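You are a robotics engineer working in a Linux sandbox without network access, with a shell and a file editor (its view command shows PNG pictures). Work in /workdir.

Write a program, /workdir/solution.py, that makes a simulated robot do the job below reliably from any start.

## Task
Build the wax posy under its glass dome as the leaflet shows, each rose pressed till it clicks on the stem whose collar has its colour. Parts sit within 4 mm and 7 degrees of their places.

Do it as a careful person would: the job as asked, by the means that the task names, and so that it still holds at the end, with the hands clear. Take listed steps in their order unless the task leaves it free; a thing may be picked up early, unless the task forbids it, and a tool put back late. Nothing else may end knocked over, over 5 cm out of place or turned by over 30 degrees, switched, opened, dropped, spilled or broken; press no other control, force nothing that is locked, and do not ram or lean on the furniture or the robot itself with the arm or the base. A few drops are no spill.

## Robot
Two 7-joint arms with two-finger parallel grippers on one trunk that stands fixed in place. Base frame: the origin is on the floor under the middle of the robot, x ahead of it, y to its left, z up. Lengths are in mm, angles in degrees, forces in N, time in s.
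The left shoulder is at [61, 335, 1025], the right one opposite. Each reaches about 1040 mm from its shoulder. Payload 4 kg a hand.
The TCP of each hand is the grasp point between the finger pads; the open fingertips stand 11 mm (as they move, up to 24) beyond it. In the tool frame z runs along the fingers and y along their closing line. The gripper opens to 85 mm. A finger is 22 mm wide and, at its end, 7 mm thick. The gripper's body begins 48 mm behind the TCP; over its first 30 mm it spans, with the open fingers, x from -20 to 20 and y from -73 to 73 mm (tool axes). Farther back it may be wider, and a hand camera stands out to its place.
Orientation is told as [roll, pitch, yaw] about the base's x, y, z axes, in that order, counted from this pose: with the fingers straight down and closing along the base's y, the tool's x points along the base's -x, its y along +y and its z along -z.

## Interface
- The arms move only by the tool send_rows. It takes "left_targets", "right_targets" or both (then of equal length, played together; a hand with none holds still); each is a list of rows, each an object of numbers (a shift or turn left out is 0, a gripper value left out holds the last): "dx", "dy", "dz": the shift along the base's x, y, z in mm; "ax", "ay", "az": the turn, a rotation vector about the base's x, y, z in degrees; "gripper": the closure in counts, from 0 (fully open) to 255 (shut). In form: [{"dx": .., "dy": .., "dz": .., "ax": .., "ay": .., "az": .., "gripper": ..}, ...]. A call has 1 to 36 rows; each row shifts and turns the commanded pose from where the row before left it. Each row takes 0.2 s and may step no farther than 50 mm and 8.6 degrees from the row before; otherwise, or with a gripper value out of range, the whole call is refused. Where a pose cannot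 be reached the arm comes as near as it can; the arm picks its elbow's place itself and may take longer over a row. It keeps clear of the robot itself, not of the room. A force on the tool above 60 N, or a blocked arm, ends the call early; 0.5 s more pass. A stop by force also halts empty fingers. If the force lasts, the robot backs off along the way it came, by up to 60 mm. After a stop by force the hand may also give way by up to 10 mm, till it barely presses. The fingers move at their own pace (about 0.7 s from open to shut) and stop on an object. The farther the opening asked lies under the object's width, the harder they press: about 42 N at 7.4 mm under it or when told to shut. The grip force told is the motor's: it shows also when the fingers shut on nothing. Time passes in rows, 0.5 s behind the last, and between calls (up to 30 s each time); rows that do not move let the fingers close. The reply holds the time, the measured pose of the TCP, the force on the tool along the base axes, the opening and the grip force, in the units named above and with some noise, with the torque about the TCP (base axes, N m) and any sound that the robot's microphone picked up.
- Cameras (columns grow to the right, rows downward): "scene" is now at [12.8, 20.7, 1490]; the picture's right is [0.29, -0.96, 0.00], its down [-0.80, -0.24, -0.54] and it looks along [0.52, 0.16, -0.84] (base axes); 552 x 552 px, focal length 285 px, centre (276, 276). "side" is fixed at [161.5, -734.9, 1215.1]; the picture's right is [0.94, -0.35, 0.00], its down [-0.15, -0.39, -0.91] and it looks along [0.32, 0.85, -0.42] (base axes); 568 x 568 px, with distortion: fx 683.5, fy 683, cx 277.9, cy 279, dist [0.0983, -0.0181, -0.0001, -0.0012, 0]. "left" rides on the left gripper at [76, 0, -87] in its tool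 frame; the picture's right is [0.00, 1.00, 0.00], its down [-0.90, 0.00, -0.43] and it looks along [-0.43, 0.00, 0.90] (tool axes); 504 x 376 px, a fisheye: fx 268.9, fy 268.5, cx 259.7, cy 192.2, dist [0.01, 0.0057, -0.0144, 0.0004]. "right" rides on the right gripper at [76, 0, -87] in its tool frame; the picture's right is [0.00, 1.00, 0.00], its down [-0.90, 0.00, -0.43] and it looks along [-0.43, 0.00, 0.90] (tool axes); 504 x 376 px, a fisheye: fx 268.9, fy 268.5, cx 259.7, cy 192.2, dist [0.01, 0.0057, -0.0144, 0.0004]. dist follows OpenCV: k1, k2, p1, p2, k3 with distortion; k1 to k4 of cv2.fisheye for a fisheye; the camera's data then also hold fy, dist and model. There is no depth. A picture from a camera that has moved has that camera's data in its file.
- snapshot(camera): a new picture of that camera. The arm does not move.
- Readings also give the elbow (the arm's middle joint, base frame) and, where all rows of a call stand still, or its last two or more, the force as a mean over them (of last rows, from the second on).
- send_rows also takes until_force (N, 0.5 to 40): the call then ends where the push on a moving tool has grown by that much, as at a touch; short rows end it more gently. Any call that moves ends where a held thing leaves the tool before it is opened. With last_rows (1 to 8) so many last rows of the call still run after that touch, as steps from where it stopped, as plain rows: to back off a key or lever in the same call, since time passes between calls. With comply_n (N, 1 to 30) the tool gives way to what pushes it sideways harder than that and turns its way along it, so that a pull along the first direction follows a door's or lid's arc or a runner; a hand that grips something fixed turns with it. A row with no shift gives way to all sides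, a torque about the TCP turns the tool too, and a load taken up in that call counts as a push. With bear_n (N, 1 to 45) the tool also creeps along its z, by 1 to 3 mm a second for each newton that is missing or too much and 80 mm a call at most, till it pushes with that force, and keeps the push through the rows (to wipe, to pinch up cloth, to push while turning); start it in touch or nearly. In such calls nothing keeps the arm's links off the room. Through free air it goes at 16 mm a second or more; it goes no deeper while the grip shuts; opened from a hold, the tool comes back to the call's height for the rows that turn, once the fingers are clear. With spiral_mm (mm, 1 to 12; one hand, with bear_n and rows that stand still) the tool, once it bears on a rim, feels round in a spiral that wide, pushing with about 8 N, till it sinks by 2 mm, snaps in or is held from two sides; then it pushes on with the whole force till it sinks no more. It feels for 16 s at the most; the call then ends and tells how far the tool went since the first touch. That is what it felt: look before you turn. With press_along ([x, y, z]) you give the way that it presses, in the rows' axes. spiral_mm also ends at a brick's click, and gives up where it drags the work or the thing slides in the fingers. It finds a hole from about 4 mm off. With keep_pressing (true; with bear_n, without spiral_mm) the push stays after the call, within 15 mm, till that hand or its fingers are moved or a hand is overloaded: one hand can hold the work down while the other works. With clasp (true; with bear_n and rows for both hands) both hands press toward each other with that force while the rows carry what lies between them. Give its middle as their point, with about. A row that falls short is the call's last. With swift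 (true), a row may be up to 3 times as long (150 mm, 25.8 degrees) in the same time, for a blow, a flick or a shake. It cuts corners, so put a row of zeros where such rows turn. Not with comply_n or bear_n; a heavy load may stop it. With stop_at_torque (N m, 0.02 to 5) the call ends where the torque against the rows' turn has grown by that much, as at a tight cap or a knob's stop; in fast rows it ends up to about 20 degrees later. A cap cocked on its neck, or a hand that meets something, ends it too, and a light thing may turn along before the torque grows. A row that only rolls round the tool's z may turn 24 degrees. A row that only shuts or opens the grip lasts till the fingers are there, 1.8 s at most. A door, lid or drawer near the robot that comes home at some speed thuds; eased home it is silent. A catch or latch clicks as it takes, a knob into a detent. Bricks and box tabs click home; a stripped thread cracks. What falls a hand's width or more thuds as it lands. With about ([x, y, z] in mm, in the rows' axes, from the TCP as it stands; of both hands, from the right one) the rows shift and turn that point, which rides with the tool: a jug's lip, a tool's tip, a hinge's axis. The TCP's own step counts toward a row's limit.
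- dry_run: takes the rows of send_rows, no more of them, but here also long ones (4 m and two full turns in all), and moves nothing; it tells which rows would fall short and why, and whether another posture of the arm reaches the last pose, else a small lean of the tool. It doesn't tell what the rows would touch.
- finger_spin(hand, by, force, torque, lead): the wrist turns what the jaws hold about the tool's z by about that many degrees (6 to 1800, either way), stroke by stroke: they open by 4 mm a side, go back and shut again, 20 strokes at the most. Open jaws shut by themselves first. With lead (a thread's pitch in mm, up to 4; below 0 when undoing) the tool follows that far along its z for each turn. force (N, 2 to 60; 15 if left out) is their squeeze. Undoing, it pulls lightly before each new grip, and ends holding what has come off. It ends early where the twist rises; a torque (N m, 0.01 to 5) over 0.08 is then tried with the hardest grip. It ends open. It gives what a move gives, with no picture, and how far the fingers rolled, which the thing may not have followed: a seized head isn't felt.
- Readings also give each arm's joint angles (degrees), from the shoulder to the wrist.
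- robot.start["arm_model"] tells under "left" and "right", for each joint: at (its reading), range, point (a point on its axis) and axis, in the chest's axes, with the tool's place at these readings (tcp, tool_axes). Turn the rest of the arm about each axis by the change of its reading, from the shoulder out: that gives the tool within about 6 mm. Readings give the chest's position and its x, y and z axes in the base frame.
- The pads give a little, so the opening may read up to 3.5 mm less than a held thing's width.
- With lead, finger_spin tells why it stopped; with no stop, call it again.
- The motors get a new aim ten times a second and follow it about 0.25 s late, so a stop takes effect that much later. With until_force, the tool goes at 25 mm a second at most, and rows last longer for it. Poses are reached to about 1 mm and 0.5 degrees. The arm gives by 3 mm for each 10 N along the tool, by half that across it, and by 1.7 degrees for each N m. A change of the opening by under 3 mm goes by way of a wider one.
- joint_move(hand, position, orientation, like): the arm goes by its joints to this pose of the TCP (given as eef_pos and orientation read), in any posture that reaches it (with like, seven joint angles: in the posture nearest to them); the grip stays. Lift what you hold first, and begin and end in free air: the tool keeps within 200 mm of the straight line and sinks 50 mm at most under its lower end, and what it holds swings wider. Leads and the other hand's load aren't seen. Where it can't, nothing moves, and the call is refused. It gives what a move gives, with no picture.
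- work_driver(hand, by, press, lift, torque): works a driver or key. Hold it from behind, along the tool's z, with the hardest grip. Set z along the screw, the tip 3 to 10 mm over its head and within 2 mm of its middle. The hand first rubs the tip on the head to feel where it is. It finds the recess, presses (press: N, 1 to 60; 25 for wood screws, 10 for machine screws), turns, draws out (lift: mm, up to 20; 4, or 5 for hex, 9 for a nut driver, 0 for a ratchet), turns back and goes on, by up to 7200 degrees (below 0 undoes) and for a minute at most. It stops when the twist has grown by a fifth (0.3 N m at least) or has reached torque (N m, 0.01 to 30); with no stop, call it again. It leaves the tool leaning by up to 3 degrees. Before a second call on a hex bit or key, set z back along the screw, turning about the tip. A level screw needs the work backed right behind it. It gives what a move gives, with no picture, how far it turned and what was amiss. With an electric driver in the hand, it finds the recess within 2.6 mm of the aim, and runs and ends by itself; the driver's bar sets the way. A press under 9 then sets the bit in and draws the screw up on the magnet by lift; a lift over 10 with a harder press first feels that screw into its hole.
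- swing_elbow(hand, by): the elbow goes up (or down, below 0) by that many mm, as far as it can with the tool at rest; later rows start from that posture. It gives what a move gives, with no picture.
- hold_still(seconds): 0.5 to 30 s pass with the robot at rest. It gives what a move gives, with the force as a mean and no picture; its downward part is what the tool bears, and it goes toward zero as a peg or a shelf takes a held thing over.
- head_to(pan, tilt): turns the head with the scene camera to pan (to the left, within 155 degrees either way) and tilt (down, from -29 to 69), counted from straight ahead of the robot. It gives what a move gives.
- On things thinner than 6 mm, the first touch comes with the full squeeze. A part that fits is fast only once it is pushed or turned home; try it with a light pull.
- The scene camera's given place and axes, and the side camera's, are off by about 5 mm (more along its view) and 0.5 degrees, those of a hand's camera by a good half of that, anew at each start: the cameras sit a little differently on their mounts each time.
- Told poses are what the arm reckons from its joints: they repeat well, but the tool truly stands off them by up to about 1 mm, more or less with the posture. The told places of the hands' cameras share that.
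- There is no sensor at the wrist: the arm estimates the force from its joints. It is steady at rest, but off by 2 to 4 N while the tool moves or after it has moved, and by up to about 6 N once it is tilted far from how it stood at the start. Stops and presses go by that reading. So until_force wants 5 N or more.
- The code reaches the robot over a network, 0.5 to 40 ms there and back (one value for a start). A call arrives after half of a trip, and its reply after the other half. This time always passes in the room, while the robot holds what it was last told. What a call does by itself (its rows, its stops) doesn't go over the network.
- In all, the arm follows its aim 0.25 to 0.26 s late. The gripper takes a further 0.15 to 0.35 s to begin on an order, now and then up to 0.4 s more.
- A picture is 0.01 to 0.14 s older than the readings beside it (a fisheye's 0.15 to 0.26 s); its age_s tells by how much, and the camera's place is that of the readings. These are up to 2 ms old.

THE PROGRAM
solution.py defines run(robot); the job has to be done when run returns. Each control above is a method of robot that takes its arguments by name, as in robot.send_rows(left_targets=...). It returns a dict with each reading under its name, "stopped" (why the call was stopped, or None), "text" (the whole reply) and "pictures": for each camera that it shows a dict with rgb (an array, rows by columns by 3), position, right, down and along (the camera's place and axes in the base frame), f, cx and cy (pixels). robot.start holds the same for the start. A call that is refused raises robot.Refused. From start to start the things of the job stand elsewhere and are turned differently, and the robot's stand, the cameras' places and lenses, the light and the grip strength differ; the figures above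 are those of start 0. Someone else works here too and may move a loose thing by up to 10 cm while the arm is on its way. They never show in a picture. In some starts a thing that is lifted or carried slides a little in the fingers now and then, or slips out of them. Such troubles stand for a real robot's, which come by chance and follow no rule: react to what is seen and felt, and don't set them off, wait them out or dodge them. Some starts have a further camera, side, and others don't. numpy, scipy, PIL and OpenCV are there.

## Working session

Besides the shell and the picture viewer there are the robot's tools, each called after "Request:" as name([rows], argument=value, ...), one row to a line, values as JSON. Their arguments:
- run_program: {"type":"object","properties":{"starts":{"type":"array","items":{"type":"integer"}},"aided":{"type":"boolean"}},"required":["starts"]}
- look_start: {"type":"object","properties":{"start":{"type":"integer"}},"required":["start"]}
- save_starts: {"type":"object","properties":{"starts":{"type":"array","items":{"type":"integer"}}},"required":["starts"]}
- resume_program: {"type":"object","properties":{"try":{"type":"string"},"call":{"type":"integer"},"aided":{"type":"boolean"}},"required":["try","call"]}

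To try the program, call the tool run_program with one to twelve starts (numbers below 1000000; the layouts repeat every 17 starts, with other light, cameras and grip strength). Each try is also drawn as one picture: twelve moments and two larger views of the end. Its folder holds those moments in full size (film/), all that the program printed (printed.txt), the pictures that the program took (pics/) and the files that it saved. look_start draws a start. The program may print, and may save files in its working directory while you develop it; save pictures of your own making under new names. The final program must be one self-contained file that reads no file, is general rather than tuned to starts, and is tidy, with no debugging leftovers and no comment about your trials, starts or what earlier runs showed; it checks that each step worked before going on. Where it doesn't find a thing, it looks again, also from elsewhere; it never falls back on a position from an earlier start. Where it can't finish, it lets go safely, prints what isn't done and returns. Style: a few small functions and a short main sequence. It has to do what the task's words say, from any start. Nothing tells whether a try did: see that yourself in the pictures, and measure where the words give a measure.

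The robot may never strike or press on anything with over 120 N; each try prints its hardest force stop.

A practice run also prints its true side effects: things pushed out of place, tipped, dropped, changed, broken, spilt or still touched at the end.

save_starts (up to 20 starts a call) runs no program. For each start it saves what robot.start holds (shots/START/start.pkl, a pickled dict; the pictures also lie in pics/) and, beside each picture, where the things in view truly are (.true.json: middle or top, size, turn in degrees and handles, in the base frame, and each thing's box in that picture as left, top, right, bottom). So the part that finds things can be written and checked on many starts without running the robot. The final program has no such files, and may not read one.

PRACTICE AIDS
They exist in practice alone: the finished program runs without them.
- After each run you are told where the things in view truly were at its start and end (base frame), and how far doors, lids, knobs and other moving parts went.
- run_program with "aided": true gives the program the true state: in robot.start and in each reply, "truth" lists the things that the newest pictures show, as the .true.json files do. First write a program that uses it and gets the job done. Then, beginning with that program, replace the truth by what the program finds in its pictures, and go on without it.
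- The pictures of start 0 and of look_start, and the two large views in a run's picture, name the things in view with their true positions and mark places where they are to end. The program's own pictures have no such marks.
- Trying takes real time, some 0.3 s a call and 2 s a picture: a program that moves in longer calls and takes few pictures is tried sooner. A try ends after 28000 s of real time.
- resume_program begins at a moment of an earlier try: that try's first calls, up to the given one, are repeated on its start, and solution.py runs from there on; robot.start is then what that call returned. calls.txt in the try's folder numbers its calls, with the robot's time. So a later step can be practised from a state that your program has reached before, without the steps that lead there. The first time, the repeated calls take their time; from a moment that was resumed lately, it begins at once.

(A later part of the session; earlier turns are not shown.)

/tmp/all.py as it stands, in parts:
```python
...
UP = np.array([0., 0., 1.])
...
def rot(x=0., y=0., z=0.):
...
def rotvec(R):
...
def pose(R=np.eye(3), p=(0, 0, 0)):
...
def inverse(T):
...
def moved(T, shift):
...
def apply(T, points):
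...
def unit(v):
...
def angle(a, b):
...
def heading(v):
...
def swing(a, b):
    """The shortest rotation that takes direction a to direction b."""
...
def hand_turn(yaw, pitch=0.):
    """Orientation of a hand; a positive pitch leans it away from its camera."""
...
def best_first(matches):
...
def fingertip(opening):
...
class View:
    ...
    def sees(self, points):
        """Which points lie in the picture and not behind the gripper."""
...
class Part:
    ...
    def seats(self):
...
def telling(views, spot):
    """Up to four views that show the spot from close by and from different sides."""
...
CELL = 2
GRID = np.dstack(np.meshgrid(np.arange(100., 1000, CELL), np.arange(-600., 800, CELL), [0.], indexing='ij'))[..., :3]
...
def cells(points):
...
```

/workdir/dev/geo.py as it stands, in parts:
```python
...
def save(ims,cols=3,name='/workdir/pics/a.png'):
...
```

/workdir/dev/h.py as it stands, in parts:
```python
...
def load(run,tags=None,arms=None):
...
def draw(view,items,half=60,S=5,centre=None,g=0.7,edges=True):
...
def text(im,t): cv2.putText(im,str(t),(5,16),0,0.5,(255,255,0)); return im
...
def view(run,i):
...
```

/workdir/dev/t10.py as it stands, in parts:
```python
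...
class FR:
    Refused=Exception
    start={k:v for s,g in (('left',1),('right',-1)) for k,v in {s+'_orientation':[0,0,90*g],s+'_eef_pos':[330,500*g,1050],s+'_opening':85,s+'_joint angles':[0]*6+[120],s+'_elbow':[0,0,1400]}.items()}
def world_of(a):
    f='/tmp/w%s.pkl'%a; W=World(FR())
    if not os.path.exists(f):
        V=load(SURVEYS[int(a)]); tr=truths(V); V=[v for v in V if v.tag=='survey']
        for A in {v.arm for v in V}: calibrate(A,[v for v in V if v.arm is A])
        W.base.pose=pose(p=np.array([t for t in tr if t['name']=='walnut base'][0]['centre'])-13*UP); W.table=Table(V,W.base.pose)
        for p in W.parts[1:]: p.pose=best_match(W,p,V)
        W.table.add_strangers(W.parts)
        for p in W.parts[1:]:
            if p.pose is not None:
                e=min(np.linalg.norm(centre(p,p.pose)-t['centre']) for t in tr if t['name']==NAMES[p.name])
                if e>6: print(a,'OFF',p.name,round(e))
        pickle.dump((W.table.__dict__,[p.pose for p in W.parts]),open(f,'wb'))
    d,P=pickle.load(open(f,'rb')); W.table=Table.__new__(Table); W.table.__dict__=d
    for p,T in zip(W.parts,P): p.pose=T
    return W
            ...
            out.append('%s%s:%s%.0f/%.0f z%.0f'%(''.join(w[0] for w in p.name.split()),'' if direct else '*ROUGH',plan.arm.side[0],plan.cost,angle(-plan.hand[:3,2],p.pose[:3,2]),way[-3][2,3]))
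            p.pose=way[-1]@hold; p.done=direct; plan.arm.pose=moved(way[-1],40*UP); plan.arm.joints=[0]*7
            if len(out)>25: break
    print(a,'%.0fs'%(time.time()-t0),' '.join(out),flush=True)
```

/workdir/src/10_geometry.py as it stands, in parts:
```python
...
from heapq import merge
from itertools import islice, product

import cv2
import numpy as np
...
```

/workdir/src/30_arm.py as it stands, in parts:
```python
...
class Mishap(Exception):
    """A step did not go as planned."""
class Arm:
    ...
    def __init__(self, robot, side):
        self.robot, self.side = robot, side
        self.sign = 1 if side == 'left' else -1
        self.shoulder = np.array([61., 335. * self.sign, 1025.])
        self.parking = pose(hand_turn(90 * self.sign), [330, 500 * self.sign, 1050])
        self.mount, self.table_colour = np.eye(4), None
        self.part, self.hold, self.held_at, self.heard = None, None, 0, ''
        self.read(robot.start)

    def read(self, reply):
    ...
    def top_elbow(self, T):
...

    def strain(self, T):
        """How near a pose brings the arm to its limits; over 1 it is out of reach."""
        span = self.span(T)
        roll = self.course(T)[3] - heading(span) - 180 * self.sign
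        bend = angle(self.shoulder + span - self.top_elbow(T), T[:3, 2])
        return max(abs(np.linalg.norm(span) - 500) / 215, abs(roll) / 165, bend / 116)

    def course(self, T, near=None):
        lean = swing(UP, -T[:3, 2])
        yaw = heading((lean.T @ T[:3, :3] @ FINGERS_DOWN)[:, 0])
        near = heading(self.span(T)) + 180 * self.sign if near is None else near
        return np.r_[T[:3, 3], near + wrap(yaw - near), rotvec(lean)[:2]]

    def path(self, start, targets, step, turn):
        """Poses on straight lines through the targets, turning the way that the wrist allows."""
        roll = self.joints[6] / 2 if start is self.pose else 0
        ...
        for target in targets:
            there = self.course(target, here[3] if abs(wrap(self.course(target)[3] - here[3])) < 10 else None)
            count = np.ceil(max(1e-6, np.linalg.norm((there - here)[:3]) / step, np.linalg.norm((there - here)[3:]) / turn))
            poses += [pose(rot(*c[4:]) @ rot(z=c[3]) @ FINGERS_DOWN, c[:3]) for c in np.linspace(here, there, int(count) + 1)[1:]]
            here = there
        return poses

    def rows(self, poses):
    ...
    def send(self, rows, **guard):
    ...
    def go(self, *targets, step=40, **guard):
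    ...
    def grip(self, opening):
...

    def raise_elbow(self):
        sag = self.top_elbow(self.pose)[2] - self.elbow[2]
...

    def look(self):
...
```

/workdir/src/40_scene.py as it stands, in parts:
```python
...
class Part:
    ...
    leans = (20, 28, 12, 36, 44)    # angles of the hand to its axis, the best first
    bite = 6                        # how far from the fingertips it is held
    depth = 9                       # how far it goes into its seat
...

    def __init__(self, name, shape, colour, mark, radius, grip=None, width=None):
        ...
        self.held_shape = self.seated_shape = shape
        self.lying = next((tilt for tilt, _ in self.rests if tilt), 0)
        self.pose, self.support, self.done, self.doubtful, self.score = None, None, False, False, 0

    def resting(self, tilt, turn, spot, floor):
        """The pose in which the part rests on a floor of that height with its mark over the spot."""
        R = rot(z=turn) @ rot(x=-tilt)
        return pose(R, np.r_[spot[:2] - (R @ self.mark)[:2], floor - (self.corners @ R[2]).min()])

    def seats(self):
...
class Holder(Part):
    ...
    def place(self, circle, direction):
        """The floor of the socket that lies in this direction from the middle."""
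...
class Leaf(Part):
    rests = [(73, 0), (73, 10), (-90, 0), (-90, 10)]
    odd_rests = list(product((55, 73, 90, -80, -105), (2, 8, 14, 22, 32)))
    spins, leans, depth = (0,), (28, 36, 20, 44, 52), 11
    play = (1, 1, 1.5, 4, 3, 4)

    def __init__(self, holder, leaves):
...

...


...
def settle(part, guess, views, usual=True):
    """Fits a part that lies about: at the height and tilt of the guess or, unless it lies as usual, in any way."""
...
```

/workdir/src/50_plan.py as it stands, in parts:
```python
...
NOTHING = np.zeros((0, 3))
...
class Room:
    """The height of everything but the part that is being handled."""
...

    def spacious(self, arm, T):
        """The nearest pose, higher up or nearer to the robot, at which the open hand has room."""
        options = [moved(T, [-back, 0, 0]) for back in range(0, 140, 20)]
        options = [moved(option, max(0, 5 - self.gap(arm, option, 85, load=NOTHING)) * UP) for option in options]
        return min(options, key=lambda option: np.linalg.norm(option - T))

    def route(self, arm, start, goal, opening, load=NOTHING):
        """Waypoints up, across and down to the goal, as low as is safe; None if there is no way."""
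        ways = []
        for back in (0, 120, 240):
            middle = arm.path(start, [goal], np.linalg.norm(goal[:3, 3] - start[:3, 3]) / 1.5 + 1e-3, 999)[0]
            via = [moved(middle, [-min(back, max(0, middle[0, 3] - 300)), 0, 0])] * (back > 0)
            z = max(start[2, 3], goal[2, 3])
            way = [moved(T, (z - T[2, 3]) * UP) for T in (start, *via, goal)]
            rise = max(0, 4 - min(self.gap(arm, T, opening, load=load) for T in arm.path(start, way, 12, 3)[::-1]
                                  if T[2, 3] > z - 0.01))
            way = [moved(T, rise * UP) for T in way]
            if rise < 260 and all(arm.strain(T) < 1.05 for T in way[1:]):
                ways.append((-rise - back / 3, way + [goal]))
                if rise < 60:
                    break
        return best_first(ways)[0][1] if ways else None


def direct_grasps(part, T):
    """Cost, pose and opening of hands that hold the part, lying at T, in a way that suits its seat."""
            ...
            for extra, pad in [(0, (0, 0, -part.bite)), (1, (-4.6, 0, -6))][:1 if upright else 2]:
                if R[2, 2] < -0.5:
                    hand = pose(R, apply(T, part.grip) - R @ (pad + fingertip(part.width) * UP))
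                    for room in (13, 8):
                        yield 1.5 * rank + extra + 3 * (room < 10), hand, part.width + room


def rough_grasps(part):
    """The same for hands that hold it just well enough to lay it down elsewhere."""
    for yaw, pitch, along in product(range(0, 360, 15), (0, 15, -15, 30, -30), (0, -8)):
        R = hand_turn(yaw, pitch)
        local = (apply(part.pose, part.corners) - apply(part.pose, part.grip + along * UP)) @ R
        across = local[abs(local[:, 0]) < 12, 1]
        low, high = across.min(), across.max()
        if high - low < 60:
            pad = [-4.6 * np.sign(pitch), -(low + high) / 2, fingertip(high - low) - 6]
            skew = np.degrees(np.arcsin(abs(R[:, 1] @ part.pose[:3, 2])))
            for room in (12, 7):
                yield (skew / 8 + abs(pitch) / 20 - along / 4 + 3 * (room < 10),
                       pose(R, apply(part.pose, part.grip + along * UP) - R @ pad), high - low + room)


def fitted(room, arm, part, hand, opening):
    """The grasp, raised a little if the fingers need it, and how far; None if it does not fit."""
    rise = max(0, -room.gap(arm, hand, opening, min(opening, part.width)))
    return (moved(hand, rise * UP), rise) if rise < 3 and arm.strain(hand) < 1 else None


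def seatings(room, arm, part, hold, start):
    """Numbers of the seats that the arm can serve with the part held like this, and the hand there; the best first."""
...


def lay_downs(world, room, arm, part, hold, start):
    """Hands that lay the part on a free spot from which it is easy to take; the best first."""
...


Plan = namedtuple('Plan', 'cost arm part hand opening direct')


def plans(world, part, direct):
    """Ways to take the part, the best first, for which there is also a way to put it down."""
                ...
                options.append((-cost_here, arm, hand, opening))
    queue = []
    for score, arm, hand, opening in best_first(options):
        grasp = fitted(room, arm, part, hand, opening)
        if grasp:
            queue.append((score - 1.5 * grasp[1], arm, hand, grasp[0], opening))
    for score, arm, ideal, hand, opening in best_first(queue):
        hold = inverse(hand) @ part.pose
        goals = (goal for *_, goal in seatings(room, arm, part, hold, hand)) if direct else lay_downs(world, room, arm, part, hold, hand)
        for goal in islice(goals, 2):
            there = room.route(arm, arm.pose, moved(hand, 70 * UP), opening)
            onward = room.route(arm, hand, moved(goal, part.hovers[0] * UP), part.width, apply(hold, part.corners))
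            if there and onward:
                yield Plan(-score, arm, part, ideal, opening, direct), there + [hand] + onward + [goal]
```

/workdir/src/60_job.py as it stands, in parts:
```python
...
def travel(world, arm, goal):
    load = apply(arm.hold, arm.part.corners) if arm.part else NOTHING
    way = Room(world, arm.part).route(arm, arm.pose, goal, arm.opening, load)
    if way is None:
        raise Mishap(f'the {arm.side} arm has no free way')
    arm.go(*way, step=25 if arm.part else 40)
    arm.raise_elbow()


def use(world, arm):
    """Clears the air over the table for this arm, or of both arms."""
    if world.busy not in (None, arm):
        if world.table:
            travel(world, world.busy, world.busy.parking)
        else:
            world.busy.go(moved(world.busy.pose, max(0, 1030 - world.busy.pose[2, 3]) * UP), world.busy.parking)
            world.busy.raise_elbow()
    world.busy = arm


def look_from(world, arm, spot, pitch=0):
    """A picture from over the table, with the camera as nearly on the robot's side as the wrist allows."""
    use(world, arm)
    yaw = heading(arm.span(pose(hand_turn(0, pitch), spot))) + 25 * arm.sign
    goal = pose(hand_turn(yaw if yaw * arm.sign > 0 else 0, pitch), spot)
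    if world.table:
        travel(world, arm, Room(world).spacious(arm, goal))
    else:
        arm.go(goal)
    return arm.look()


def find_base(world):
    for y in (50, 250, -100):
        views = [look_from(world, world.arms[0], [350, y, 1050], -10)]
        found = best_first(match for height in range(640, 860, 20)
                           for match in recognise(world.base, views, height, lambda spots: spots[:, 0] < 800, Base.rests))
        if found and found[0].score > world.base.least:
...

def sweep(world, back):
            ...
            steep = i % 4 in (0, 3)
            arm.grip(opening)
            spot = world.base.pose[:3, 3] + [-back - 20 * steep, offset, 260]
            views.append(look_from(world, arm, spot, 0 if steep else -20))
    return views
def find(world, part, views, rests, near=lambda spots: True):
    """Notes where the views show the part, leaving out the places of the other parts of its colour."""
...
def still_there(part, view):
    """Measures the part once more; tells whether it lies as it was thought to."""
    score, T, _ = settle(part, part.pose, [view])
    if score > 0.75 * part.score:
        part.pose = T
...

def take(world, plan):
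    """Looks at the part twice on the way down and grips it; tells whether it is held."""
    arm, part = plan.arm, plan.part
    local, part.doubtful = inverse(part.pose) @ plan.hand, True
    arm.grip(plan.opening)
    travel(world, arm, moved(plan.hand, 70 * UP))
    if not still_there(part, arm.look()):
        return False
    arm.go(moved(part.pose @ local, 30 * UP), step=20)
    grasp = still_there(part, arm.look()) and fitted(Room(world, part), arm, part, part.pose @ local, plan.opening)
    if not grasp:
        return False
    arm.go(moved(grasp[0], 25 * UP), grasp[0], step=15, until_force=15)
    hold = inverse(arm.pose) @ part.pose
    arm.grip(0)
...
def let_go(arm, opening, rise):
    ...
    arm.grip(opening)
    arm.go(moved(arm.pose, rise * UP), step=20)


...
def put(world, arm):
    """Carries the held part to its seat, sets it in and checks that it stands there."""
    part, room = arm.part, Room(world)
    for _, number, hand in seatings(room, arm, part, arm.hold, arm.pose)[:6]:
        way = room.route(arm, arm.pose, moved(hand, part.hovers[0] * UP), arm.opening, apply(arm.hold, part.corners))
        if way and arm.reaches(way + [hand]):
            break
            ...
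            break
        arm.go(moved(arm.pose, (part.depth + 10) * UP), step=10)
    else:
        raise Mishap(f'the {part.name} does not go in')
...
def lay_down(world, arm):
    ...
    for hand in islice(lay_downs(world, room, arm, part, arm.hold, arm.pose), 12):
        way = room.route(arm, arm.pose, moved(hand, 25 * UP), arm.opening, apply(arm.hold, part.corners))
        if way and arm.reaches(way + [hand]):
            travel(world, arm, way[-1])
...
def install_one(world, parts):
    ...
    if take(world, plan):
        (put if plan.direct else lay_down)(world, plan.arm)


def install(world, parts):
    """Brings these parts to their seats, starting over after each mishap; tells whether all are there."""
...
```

```bash
cd /workdir && python3 - <<'EOF'
import pickle,glob
s=pickle.load(open(sorted(glob.glob('/workdir/shots/*/start.pkl'))[0],'rb')); print(s['arm_model']['left']['range'])
s=open('src/30_arm.py').read()
s=s.replace("[330, 500 * self.sign, 1050]","[390, 510 * self.sign, 1000]")
a=s.index("    def strain("); b=s.index("    def course(")
s=s[:a]+'''    def strain(self, T):
        """How near a pose brings the arm to its limits, or to flipping its wrist or shoulder; over 1 is too near."""
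        span, upper_arm = self.span(T), self.top_elbow(T) - self.shoulder
        roll = self.course(T)[3] - heading(span) - 180 * self.sign
        least_bend = angle(span, T[:3, 2]) - angle(span, span - upper_arm)
        return max(abs(np.linalg.norm(span) - 495) / 222, abs(roll) / 165, angle(span - upper_arm, T[:3, 2]) / 116,
                   1.2 - least_bend / 60, 1.2 - upper_arm[:2] @ unit(span[:2]) / 200)

'''+s[b:]
s=s.replace('''    def raise_elbow(self):''','''    def rise(self, height):
        self.send(self.rows(self.path(self.pose, [moved(self.pose, max(0, height) * UP)], 20, 5)))

    def unwind(self):
        """If the wrist or the shoulder has flipped over, goes by the joints to the parking place."""
        _, shoulder, upper_arm, _, forearm, wrist, _ = self.joints
        if min(shoulder + 5, wrist, 120 - abs(upper_arm), 140 - abs(forearm)) < 0:
            self.rise(1010 - self.pose[2, 3])
            try:
                self.read(self.robot.joint_move(hand=self.side, position=list(self.parking[:3, 3]),
                                                orientation=[0, 0, 90 * self.sign], like=[-28, 14, 0, 101, 0, 65, 118]))
            except self.robot.Refused:
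                print(f'The {self.side} arm goes on in an awkward posture.')

    def raise_elbow(self):''')
open('src/30_arm.py','w').write(s)

s=open('src/50_plan.py').read()
a=s.index("    def spacious("); b=s.index("def direct_grasps(")
s=s[:a]+'''    def spacious(self, arm, T):
        """The nearest pose within easy reach at which the open hand has room."""
        options = [moved(T, [ahead, 0, 0]) for ahead in range(-120, 100, 20)]
        options = [moved(option, max(0, 5 - self.gap(arm, option, 85, load=NOTHING)) * UP) for option in options]
        return min(options, key=lambda option: np.linalg.norm(option - T) + 2000 * max(0, arm.strain(option) - 0.95))

    def route(self, arm, start, goal, opening, load=NOTHING):
        """Waypoints up, across and down to the goal, as low as is safe, and the highest strain on the way."""
        ways, z = [], max(start[2, 3], goal[2, 3])
        first, last = (moved(T, (z - T[2, 3]) * UP) for T in (start, goal))
        middle = arm.path(start, [last], 1e9, 1e9, least=2)[0]
        middle[2, 3] = z
        for ahead in (0, -100, 100, -200):
            way = [first, *[moved(middle, [ahead, 0, 0])] * (ahead != 0), last]
            across = [T for T in arm.path(start, way, 12, 3) if T[2, 3] > z - 0.01]
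            rise = max(0, 4 - min(self.gap(arm, T, opening, load=load) for T in across))
            strain = max(arm.strain(moved(T, rise * UP)) for T in across[::-3])
            ways.append((-rise - abs(ahead) / 3 - 2000 * max(0, strain - 1),
                         [moved(T, min(rise, 300) * UP) for T in way] + [goal], strain))
            if ways[-1][0] > -60:
                break
        return best_first(ways)[0][1:]


'''+s[b:]
s=s.replace("if R[2, 2] < -0.5:","if R[2, 2] < -0.47:")
s=s.replace("yield 1.5 * rank + extra + 3 * (room < 10), hand, part.width + room","yield min(rank, 3) + rank / 4 + extra + 3 * (room < 10), hand, part.width + room")
a=s.index("def lay_downs("); b=s.index("Plan = namedtuple")
s=s[:a]+'''def clearance(mask):
    return CELL * cv2.distanceTransform(np.uint8(mask), cv2.DIST_L2, 5)


def lay_downs(world, room, arm, part, hold, start):
    """Hands that lay the part on a free spot from which it can be taken to its seat; the best first."""
    floor = world.table.height
    lying = min((part.resting(tilt, 0, UP, floor) @ pose(rot(z=spin)) for tilt, under in part.rests if not under
                 for spin in part.spins), key=lambda T: (T @ inverse(hold))[2, 2])
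    back = -(lying @ inverse(hold))[:3, 2]
    held = rot(*rotvec(swing(back, UP)) * max(0, 1 - 50 / max(50, angle(back, UP)))) @ lying[:3, :3]
    onward = [(other, inverse(lying) @ hand, opening) for cost, hand, opening in direct_grasps(part, lying)
              if opening > part.width + 10 for other in world.arms]
    onward = [(other, hand, opening) for other, hand, opening in onward[:24]
              if seatings(room, other, part, inverse(hand), other.pose)]
    free, airy = clearance(world.table.bare & (room.relief <= floor + 1)), clearance(room.relief < floor + 50)
    size, options = np.ptp(part.corners[:, 0]) / 2 + 30, []
    for spot in GRID[::15, ::15][free[::15, ::15] > size]:
        ease = min(free[cells(spot)], size + 20) / 10 + min(airy[cells(spot)], 160) / 40
        options += [(ease - np.linalg.norm((spot - start[:3, 3])[:2]) / 150, spot, turn) for turn in range(0, 360, 30)]
    for _, spot, turn in best_first(options)[:900]:
        hand = part.placed(rot(z=turn) @ held, spot, floor + 1) @ inverse(hold)
        T = part.placed(rot(z=turn) @ lying[:3, :3], spot, floor + 3)
        if arm.strain(hand) < 0.92 and any(
                other.strain(T @ grasp) < 0.88 and room.gap(other, T @ grasp, opening + 14) > 0
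                for other, grasp, opening in onward):
            gap = room.gap(arm, hand, part.width, part.width + 25)
            if gap > -6:
                yield moved(hand, max(0, -gap) * UP)


'''+s[b:]
a=s.index("    queue = []")
s=s[:a]+'''    queue = []
    for score, arm, hand, opening in options:
        rise = max(0, -room.gap(arm, hand, opening, min(opening, part.width)))
        if rise < 3:
            queue.append((score - 1.5 * rise, arm, moved(hand, rise * UP), opening))
    for score, arm, hand, opening in best_first(queue)[:40]:
        hold = inverse(hand) @ part.pose
        if direct:
            goals = [goal for *_, goal in seatings(room, arm, part, hold, hand)]
        else:
            goals = lay_downs(world, room, arm, part, hold, hand)
        for goal in islice(goals, 2):
            there, strain = room.route(arm, arm.pose, moved(hand, 70 * UP), opening)
            onward, more = room.route(arm, hand, moved(goal, 45 * UP), part.width, apply(hold, part.corners))
            if max(strain, more) < 1.1:
                yield Plan(-score, arm, part, hand, opening, direct), there + [hand] + onward + [goal]


'''
a=s.index("def fitted("); b=s.index("def seatings(")
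s=s[:a]+s[b:]
open('src/50_plan.py','w').write(s)

s=open('src/30_arm.py').read()
s=s.replace("def path(self, start, targets, step, turn):","def path(self, start, targets, step, turn, least=1):").replace("np.ceil(max(1e-6, ","np.ceil(max(least, ")
open('src/30_arm.py','w').write(s)

s=open('src/40_scene.py').read()
s=s.replace('''    def resting(self, tilt, turn, spot, floor):
        """The pose in which the part rests on a floor of that height with its mark over the spot."""
        R = rot(z=turn) @ rot(x=-tilt)
        return pose(R, np.r_[spot[:2] - (R @ self.mark)[:2], floor - (self.corners @ R[2]).min()])
''','''    def placed(self, R, spot, floor):
        """The pose in which the part, turned by R, touches a floor of that height with its mark over the spot."""
        return pose(R, np.r_[spot[:2] - (R @ self.mark)[:2], floor - (self.corners @ R[2]).min()])

    def resting(self, tilt, turn, spot, floor):
        return self.placed(rot(z=turn) @ rot(x=-tilt), spot, floor)
''')
s=s.replace("        self.lying = next((tilt for tilt, _ in self.rests if tilt), 0)\n","")
s=s.replace("rests = [(73, 0), (73, 10), (-90, 0), (-90, 10)]","rests = [(73, 0), (73, 10), (-115, 0), (-115, 10)]").replace("(55, 73, 90, -80, -105)","(55, 73, 90, -80, -110)")
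s=s.replace("(28, 36, 20, 44, 52), 11","(28, 36, 20, 44, 14, 56), 11")
open('src/40_scene.py','w').write(s)

s=open('src/60_job.py').read()
s=s.replace('''    way = Room(world, arm.part).route(arm, arm.pose, goal, arm.opening, load)
    if way is None:
        raise Mishap(f'the {arm.side} arm has no free way')
''','''    way, _ = Room(world, arm.part).route(arm, arm.pose, goal, arm.opening, load)
''')
a=s.index("def use("); b=s.index("def find_base(")
s=s[:a]+'''def use(world, arm):
    """Clears the air over the table for this arm, or of both arms."""
    if world.busy:
        world.busy.unwind()
    if world.busy not in (None, arm):
        if world.table:
            travel(world, world.busy, world.busy.parking)
        else:
            world.busy.rise(1000 - world.busy.pose[2, 3])
            world.busy.go(world.busy.parking)
            world.busy.raise_elbow()
    world.busy = arm


def look_from(world, arm, spot, pitch=0, opening=85):
    """A picture from over the table, with the camera as nearly on the robot's side as the wrist allows."""
    use(world, arm)
    yaw = heading(arm.span(pose(hand_turn(0, pitch), spot))) + 25 * arm.sign
    goal = pose(hand_turn(yaw if yaw * arm.sign > 0 else 0, pitch), spot)
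    if world.table:
        travel(world, arm, Room(world).spacious(arm, goal))
    else:
        arm.go(goal)
    arm.grip(opening)
    return arm.look()


'''+s[b:]
s=s.replace("            arm.grip(opening)\n            spot = world","            spot = world").replace("spot, 0 if steep else -20))","spot, 0 if steep else -20, opening))")
s=s.replace('''    use(world, arm)
    travel(world, arm, Room(world).spacious(arm, arm.pose))
    arm.grip(85)
    views = [look''','''    views = [look''')
a=s.index("def take("); b=s.index("    hold = inverse(arm.pose)")
s=s[:a]+'''def take(world, plan):
    """Looks at the part twice on the way down and grips it; tells whether it is held."""
    arm, part = plan.arm, plan.part
    local, part.doubtful = inverse(part.pose) @ plan.hand, True
    travel(world, arm, moved(plan.hand, 70 * UP))
    arm.grip(plan.opening)
    for height, guard in ((30, {}), (0, {'until_force': 15})):
        if not still_there(part, arm.look()):
            return False
        if np.linalg.norm((part.pose @ local - plan.hand)[:3, 3]) > 5:
            part.doubtful = False
            return False
        arm.go(moved(part.pose @ local, height * UP), step=15, **guard)
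'''+s[b:]
s=s.replace("    arm.go(moved(arm.pose, rise * UP), step=20)\n","    arm.rise(rise)\n")
s=s.replace("        arm.go(moved(arm.pose, (part.depth + 10) * UP), step=10)\n","        arm.rise(part.depth + 10)\n")
s=s.replace('''    part, room = arm.part, Room(world)
    for _, number, hand''','''    use(world, arm)
    part, room = arm.part, Room(world)
    for _, number, hand''')
s=s.replace('''        way = room.route(arm, arm.pose, moved(hand, part.hovers[0] * UP), arm.opening, apply(arm.hold, part.corners))
        if way and arm.reaches''','''        way, _ = room.route(arm, arm.pose, moved(hand, part.hovers[0] * UP), arm.opening, apply(arm.hold, part.corners))
        if arm.reaches''')
s=s.replace('''        way = room.route(arm, arm.pose, moved(hand, 25 * UP), arm.opening, apply(arm.hold, part.corners))
        if way and arm.reaches''','''        way, strain = room.route(arm, arm.pose, moved(hand, 25 * UP), arm.opening, apply(arm.hold, part.corners))
        if strain < 1.1 and arm.reaches''')
s=s.replace('''    part, room = arm.part, Room(world)
    for hand in islice(lay_downs''','''    use(world, arm)
    part, room = arm.part, Room(world)
    for hand in islice(lay_downs''')
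open('src/60_job.py','w').write(s)

s=open('dev/t10.py').read()
s=s.replace("for p in W.parts[1:]: p.pose=best_match(W,p,V)","for p in W.parts[1:]: find(W,p,V,p.rests)").replace("[330,500*g,1050]","[390,510*g,1000]")
s=s.replace("p.pose=way[-1]@hold; p.done=direct;","p.pose=way[-1]@hold; p.done=direct\n            if not direct and p.name=='leaf': p.pose=p.resting(73,heading(p.pose[:3,2])-90,apply(p.pose,p.mark),740)\n           ")
open('dev/t10.py','w').write(s)
EOF
rm -f /tmp/w*.pkl; export OMP_NUM_THREADS=1; (timeout 560 python3 dev/t10.py 0 1 2 3 4 5 6 7 8 > /tmp/o1 2>&1 & timeout 560 python3 dev/t10.py 14 9 10 11 12 13 15 16 > /tmp/o2 2>&1; wait); cat /tmp/o1 /tmp/o2 | sed -E 's/ z[0-9]+//g' | cut -c1-330
```

```text
[[-175.0, 175.0], [-126.0, 126.0], [-175.0, 175.0], [2.0, 145.0], [-175.0, 175.0], [-117.0, 117.0], [-175.0, 175.0]]
0 6s h:r2/0 l:l5/36 l*ROUGH:l3/73 l:r8/44 l*ROUGH:r5/102 l:l4/28 ys:l0/20 rs:l1/20 ps:l0/20 ws:l1/20 yr:l1/20 rr:l1/20 pr:l0/20 wr:l0/20 d:l1/0
1 7s h:r2/0 l*ROUGH:r1/73 l:r7/36 l*ROUGH:r2/88 l:r3/28 l*ROUGH:r2/73 l:r5/20 ys:r1/20 rs:r0/20 ps:r0/20 ws:r0/20 yr:r2/20 rr:r0/20 pr:r1/20 wr:r2/20 d:l2/0
2 5s h:r2/0 l:l7/56 l*ROUGH:r2/73 l:r3/28 l*ROUGH:r1/73 l:r6/20 ys:r1/20 rs:r1/20 ps:r0/20 ws:r0/20 yr:r0/20 rr:r0/20 pr:r0/20 wr:r0/20 d:l2/0
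3 3s h:l3/0 l:l2/28 l:l4/28 l*ROUGH:r17/62 l:l6/20 ys:l1/20 rs:l2/20 ps:l1/20 ws:r2/20 yr:r0/20 rr:r0/20 pr:r0/20 wr:r1/20 d:l3/12
4 7s h:r2/0 l*ROUGH:r2/88 l:l7/56 l*ROUGH:l7/62 l:l4/28 NOWAY leaf [ 627. -256.  742.] ys:l0/20 rs:l1/20 ps:l0/20 ws:l1/20 yr:l1/20 rr:l1/20 pr:l0/20 wr:l1/20 d:l1/0
5 6s h:l4/12 l:r9/56 l*ROUGH:r1/73 l:r4/28 l*ROUGH:r2/88 l:l5/28 ys:l1/20 rs:l1/20 ps:l0/20 ws:l1/20 yr:l1/20 rr:l0/20 pr:l0/20 wr:l0/20 d:l0/0
6 7s h:l4/12 l*ROUGH:r3/88 l:r4/36 l*ROUGH:r3/73 l:r2/28 NOWAY leaf [ 531. -106.  749.] ys:r1/20 rs:r0/20 ps:r0/20 ws:r0/20 yr:r0/20 rr:r1/20 pr:r0/20 wr:r1/20 d:l2/0
7 4s h:l4/12 l:l5/28 l:l5/36 NOWAY leaf [515. -99. 762.] ys:l1/20 rs:l1/20 ps:l0/20 ws:l1/20 yr:l1/20 rr:l1/20 pr:l1/20 wr:l0/20 d:l0/0
8 5s h:r2/0 l:l10/56 l*ROUGH:r7/73 l:r5/36 NOWAY leaf [613. -73. 744.] ys:r0/20 rs:r0/20 ps:r0/20 ws:r0/20 yr:r0/20 rr:r1/20 pr:r0/20 wr:r0/20 d:l2/0
14 4s h:r2/0 l:r2/28 l:l10/44 l*ROUGH:l6/73 l:r9/14 ys:r1/20 rs:r1/20 ps:r0/20 ws:r0/20 yr:r0/20 rr:r0/20 pr:r0/20 wr:r0/20 d:l3/12
9 7s h:r2/0 l*ROUGH:l5/101 l:l11/56 l*ROUGH:r9/88 l:r3/28 NOWAY leaf [ 642. -123.  747.] ys:r0/20 rs:r1/20 ps:r0/20 ws:r0/20 yr:r0/20 rr:r0/20 pr:r0/20 wr*ROUGH:r1/60 wr:r4/20 d:l2/0
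10 8s h:r2/0 l*ROUGH:r5/87 l:l4/28 l*ROUGH:r7/73 l:r4/28 l*ROUGH:r11/93 l:l6/20 ys:l2/20 rs:l2/20 ps:l1/20 ws:r2/20 yr:r0/20 rr:r0/20 pr:r0/20 wr:r1/20 d:l3/12
11 5s h:r2/0 l:r4/28 l*ROUGH:r1/73 l:l5/36 l*ROUGH:l2/73 l:l5/20 ys:l1/20 rs:r2/20 ps:r0/20 ws:r0/20 yr:r0/20 rr:r0/20 pr:r0/20 wr:r0/20 d:l3/12
12 6s h:r2/0 l:r6/56 l:l7/44 NOWAY leaf [ 632. -244.  742.] ys:l1/20 rs:l1/20 ps:l0/20 ws:l1/20 yr:l1/20 rr:l0/20 pr:l1/20 wr:l1/20 d:l1/0
13 6s h:r2/0 l:r2/28 l*ROUGH:r1/58 l:r4/28 l*ROUGH:r5/96 l:r5/20 ys:r1/20 rs:r0/20 ps:r0/20 ws:r0/20 yr:r1/20 rr:r1/20 pr:r0/20 wr:r1/20 d:l2/0
15 5s h:l4/12 l:l6/36 l*ROUGH:l2/73 l:r4/36 l*ROUGH:r5/73 l:r2/28 ys:r1/20 rs:r0/20 ps:r0/20 ws:r0/20 yr:r0/20 rr:r1/20 pr:r1/20 wr:r0/20 d:l2/0
16 5s h:l4/12 l:r4/28 l*ROUGH:r3/58 l:l9/20 l*ROUGH:r8/88 l:r2/28 ys:r1/20 rs:r0/20 ps:r0/20 ws:r0/20 yr:r0/20 rr:r0/20 pr:l6/20 wr:l0/20 d:l0/0
```

```bash
cd /workdir && sed -i 's/if R\[2, 2\] < -0.47:/if R[2, 2] < -0.47 and (upright or R[2, 2] > -0.9):/' src/50_plan.py && cat > dev/t16.py <<'EOF'
exec(open('/workdir/dev/t10.py').read().split("if __name__=='__main__':\n  for a in sys")[0])
ims=[]
for a,xy in ((4,(627,-256)),(12,(632,-244)),(6,(531,-106)),(7,(515,-99)),(8,(613,-73)),(9,(642,-123))):
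    W=world_of(a); h=W.parts[1]; h.pose=h.seats()[0]; h.done=True
    p=min(W.parts[2:5],key=lambda p:np.linalg.norm(p.pose[:2,3]-xy)); room=Room(W,p)
    G=[(c,hand,o,arm) for c,hand,o in rough_grasps(p) for arm in W.arms if arm.strain(hand)<1]
    gaps=np.array([room.gap(arm,hand,o,min(o,p.width)) for c,hand,o,arm in G])
    ok=[g for g,x in zip(G,gaps) if x>-3]; ok.sort(key=lambda g:g[0])
    print(a,'reach',len(G),'free',len(ok),'best gap %.0f'%gaps.max(),'tilt %.0f'%angle(p.pose[:3,2],UP),apply(p.pose,p.mark))
    for c,hand,o,arm in ok[:3]:
        hold=inverse(hand)@p.pose; L=list(islice(lay_downs(W,room,arm,p,hold,hand),1))
        way,s=room.route(arm,arm.pose,moved(hand,70*UP),o)
        print('   ',arm.side,'%.1f'%c,arm.course(hand).round(),'there z %.0f strain %.2f'%(way[-2][2,3],s),'lay',len(L),L and (lambda r:(r[0][-2][2,3].round(),round(r[1],2)))(room.route(arm,hand,moved(L[0],45*UP),p.width,apply(hold,p.corners))))
    i,j=cells(apply(p.pose,p.mark)); R=Room(W).relief[i-50:i+50,j-50:j+50]
    im=cv2.applyColorMap(np.uint8(np.clip((R-740)*4,0,255)),cv2.COLORMAP_JET)[::-1,::-1,::-1]
    ims.append(text(cv2.resize(im,(250,250),interpolation=cv2.INTER_NEAREST),a))
    V=[v for v in load(SURVEYS[a]) if v.tag=='survey']; v=telling(V,apply(p.pose,p.mark))[0]
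    ims.append(draw(v,[(p.shape,p.pose)],half=50,S=2.5,edges=False))
save(ims[::2]+ims[1::2],6)
EOF
python3 dev/t16.py
```

```text
4 reach 400 free 0 best gap -176 tilt 73 [ 656.06 -270.79  748.79]
12 reach 440 free 8 best gap 2 tilt 73 [ 630.11 -211.16  748.79]
    right 5.4 [ 628. -215.  767. -300.   26.  -15.] there z 1300 strain 3.72 lay 1 (np.float64(1113.0), np.float64(3.73))
    right 5.4 [ 628. -215.  767. -120.   26.  -15.] there z 1300 strain 3.72 lay 1 (np.float64(1113.0), np.float64(3.73))
    right 7.4 [ 627. -222.  764. -300.   26.  -15.] there z 1300 strain 3.70 lay 1 (np.float64(1110.0), np.float64(3.74))
6 reach 738 free 0 best gap -4 tilt 82 [ 498.4  -108.88  750.85]
7 reach 746 free 0 best gap -13 tilt 112 [512.3  -67.81 752.07]
8 reach 632 free 0 best gap -8 tilt 62 [ 621.48 -102.21  757.2 ]
9 reach 492 free 0 best gap -6 tilt 80 [654.38 -92.83 749.69]
```

View /workdir/pics/a.png

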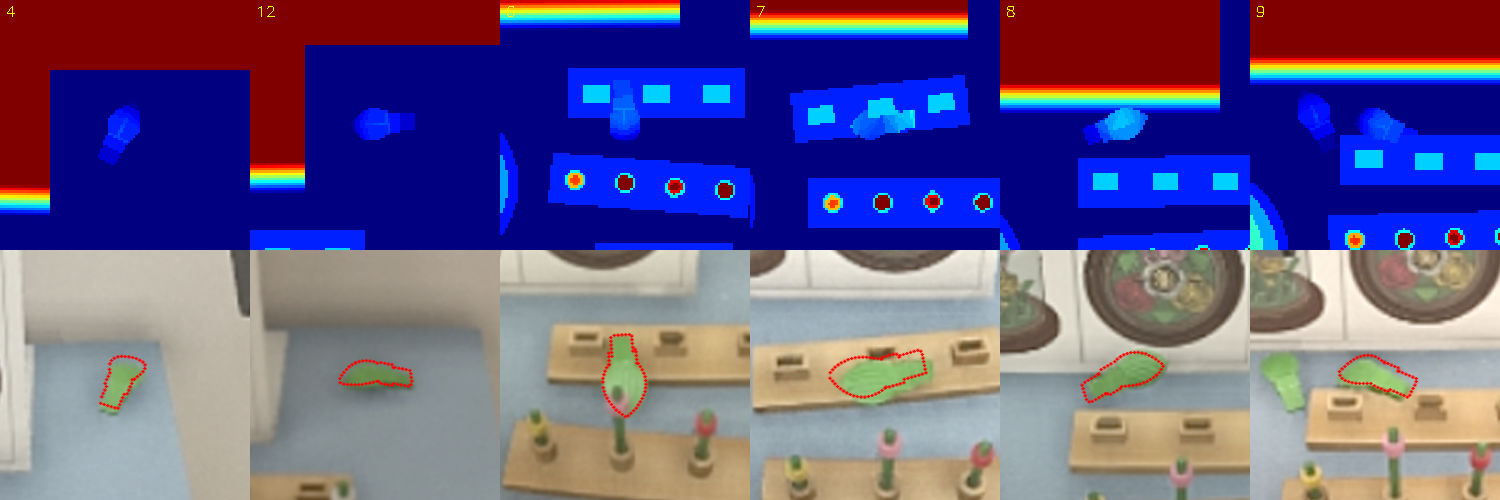

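```bash
cd /workdir && python3 - <<'EOF'
s=open('src/50_plan.py').read()
a=s.index("    def route("); b=s.index("def direct_grasps(")
s=s[:a]+'''    def route(self, arm, start, goal, opening, load=NOTHING):
        """Waypoints up, across and down to the goal, as low as is safe, and the highest strain on the way."""
        def gap(T):
            close = min(np.linalg.norm((T - end)[:2, 3]) for end in (start, goal)) < 15
            return self.gap(arm, T, opening, load=None if close else load)

        ways, z = [], max(start[2, 3], goal[2, 3])
        first, last = (moved(T, (z - T[2, 3]) * UP) for T in (start, goal))
        middle = arm.path(start, [last], 1e9, 1e9, least=2)[0]
        middle = moved(middle, [100, 0, z - middle[2, 3]])
        leave, come = moved(first, [-100, 0, 0]), moved(last, [-100, 0, 0])
        for via in ([], [come], [leave], [middle], [leave, come]):
            way = [first, *via, last]
            across = [T for T in arm.path(start, way, 12, 3) if T[2, 3] > z - 0.01]
            rise = np.clip(4 - min(map(gap, across)), 0, 300)
            strain = max(arm.strain(moved(T, rise * UP)) for T in across[::-3]) + (rise == 300)
            score = -rise - 30 * len(via) - 2000 * max(0, strain - 1)
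            ways.append((score, [moved(T, rise * UP) for T in way] + [goal], strain))
            if score > -90:
                break
        return best_first(ways)[0][1:]


'''+s[b:]
a=s.index("def rough_grasps("); b=s.index("def seatings(")
s=s[:a]+'''def rough_grasps(part):
    """The same for hands that pinch it anywhere, just well enough to lay it down elsewhere."""
    for yaw, pitch, roll in product(range(0, 360, 15), (0, 15, -15, 30, -30, 45, -45), (0, 10, -10)):
        R = hand_turn(yaw, pitch) @ rot(x=roll)
        for rank, along in enumerate(part.pinches):
            centre = apply(part.pose, part.grip + along * UP)
            local = (apply(part.pose, part.corners) - centre) @ R
            local = local[abs(local[:, 0]) < 11]
            low, high = local[:, 1].min(), local[:, 1].max()
            left, right = (local[abs(local[:, 1] - side) < 1.5].mean(0) for side in (low, high))
            skew = np.degrees(np.arcsin(abs(R[:, 1] @ part.pose[:3, 2])))
            pad = [-4.6 * np.sign(pitch), -(low + high) / 2, fingertip(high - low) - 6]
            hand = pose(R, centre - R @ pad)
            hand[2, 3] += min(left @ R[2], right @ R[2])
            for room in (12, 7) if high - low < 60 else ():
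                yield skew / 8 + abs(pitch) / 20 + abs(roll) / 4 + rank + 3 * (room < 10), hand, high - low + room


'''+s[b:]
a=s.index("def plans(")
s=s[:a]+'''def fitting(world, room, part, grasps):
    """Those of the grasps for which there is room, raised a little where the fingers need it."""
    for (cost, hand, opening), arm in product(grasps, world.arms):
        strain = arm.strain(hand)
        rise = max(0, -room.gap(arm, hand, opening, min(opening - 7, part.width))) if strain < 1 else 99
        if rise < 4:
            turn = abs(arm.course(hand)[3] - arm.course(arm.pose)[3])
            failures = sum(np.linalg.norm((hand - other) * [20, 20, 20, 1]) < 10 for other in part.failures)
            cost += 4 * strain ** 4 + turn / 200 + 1.5 * (arm is not world.busy) + rise ** 2 / 2 + 3 * failures
            yield cost, arm, moved(hand, rise * UP), opening


def plans(world, part, direct):
    """Ways to take the part, roughly the best first, for which there is also a way to put it down."""
    room = Room(world, part)
    grasps = sorted(direct_grasps(part, part.pose) if direct else rough_grasps(part), key=itemgetter(0))
    for first in range(0, len(grasps), 600):
        for cost, arm, hand, opening in sorted(fitting(world, room, part, grasps[first:first + 600]), key=itemgetter(0))[:30]:
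            hold = inverse(hand) @ part.pose
            if direct:
                goals = [goal for *_, goal in seatings(room, arm, part, hold, hand)]
            else:
                goals = lay_downs(world, room, arm, part, hold, hand)
            for goal in islice(goals, 2):
                there, strain = room.route(arm, arm.pose, moved(hand, 70 * UP), opening)
                onward, more = room.route(arm, hand, moved(goal, 45 * UP), part.width, apply(hold, part.corners))
                if max(strain, more) < 1.1:
                    yield Plan(cost, arm, part, hand, opening, direct), there + [hand] + onward + [goal]


'''
open('src/50_plan.py','w').write(s)
s=open('src/10_geometry.py').read()
s=s.replace("from itertools import islice, product\n","from itertools import islice, product\nfrom operator import itemgetter\n")
open('src/10_geometry.py','w').write(s)
s=open('src/40_scene.py').read()
s=s.replace("    bite = 6 ","    pinches = (0,)                  # how far along its axis from the grip it may also be pinched\n    bite = 6 ")
s=s.replace("    play = (1, 1, 1.5, 4, 3, 4)\n","    pinches, play = (0, -8, -17, 5, -26), (1, 1, 1.5, 4, 3, 4)\n")
s=s.replace("self.doubtful, self.score = None, None, False, False, 0","self.doubtful = None, None, False, False\n        self.score, self.failures = 0, []")
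open('src/40_scene.py','w').write(s)
s=open('src/60_job.py').read()
s=s.replace('''    score, T, _ = settle(part, part.pose, [view])
''','''    if view.sees(apply(part.pose, part.corners)).mean() < 0.5:
        return True
    score, T, _ = settle(part, part.pose, [view])
''').replace('"""Measures the part once more; tells','"""Measures the part once more, unless the hand hides it; tells')
s=s.replace('''        (put if plan.direct else lay_down)(world, plan.arm)
''','''        (put if plan.direct else lay_down)(world, plan.arm)
    else:
        plan.part.failures.append(plan.hand)
''')
s=s.replace('''    travel(world, arm, moved(plan.hand, 70 * UP))
    arm.grip(plan.opening)
''','''    arm.grip(min(arm.opening, plan.opening))
    travel(world, arm, moved(plan.hand, 70 * UP))
    arm.grip(plan.opening)
''')
open('src/60_job.py','w').write(s)
EOF
export OMP_NUM_THREADS=1; (timeout 560 python3 dev/t10.py 4 6 7 3 > /tmp/o1 2>&1 & timeout 560 python3 dev/t10.py 8 9 12 14 10 > /tmp/o2 2>&1; wait); cat /tmp/o1 /tmp/o2 | sed -E 's/ ys:.*//' | cut -c1-330
```

```text
4 14s h:r2/0 z848 l*ROUGH:r2/88 z880 l:r3/28 z857 l*ROUGH:r4/118 z856 l:r3/28 z861 NOWAY leaf [ 627. -256.  742.]
6 7s h:l4/12 z854 l*ROUGH:r3/73 z885 l:r3/36 z858 l*ROUGH:r3/73 z850 l:r2/28 z857 l*ROUGH:r8/97 z860 l:r6/20 z873
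7 7s h:l4/12 z923 l:l5/36 z858 l:l6/28 z857 NOWAY leaf [515. -99. 762.]
3 5s h:l3/0 z848 l:l2/28 z857 l:l4/28 z857 NOWAY leaf [ 810. -260.  741.]
8 10s h:r2/0 z848 l:l11/44 z853 l*ROUGH:r6/73 z813 l:r4/36 z858 NOWAY leaf [613. -73. 744.]
9 15s h:r2/0 z848 l*ROUGH:r3/59 z889 l:r3/28 z857 l*ROUGH:r4/86 z852 l:r3/28 z857 NOWAY leaf [ 642. -123.  747.]
12 5s h:r2/0 z848 l:l6/44 z856 l*ROUGH:l2/73 z813 l:r5/36 z858 l*ROUGH:r6/73 z885 l:r2/28 z857
14 4s h:r2/0 z848 l:r2/28 z857 l:l9/44 z856 l*ROUGH:l3/73 z814 l:l7/14 z860
10 6s h:r2/0 z848 l*ROUGH:r6/88 z857 l:l4/28 z863 l*ROUGH:r6/73 z855 l:l4/28 z888 l*ROUGH:r11/98 z867 l:l7/20 z880
```

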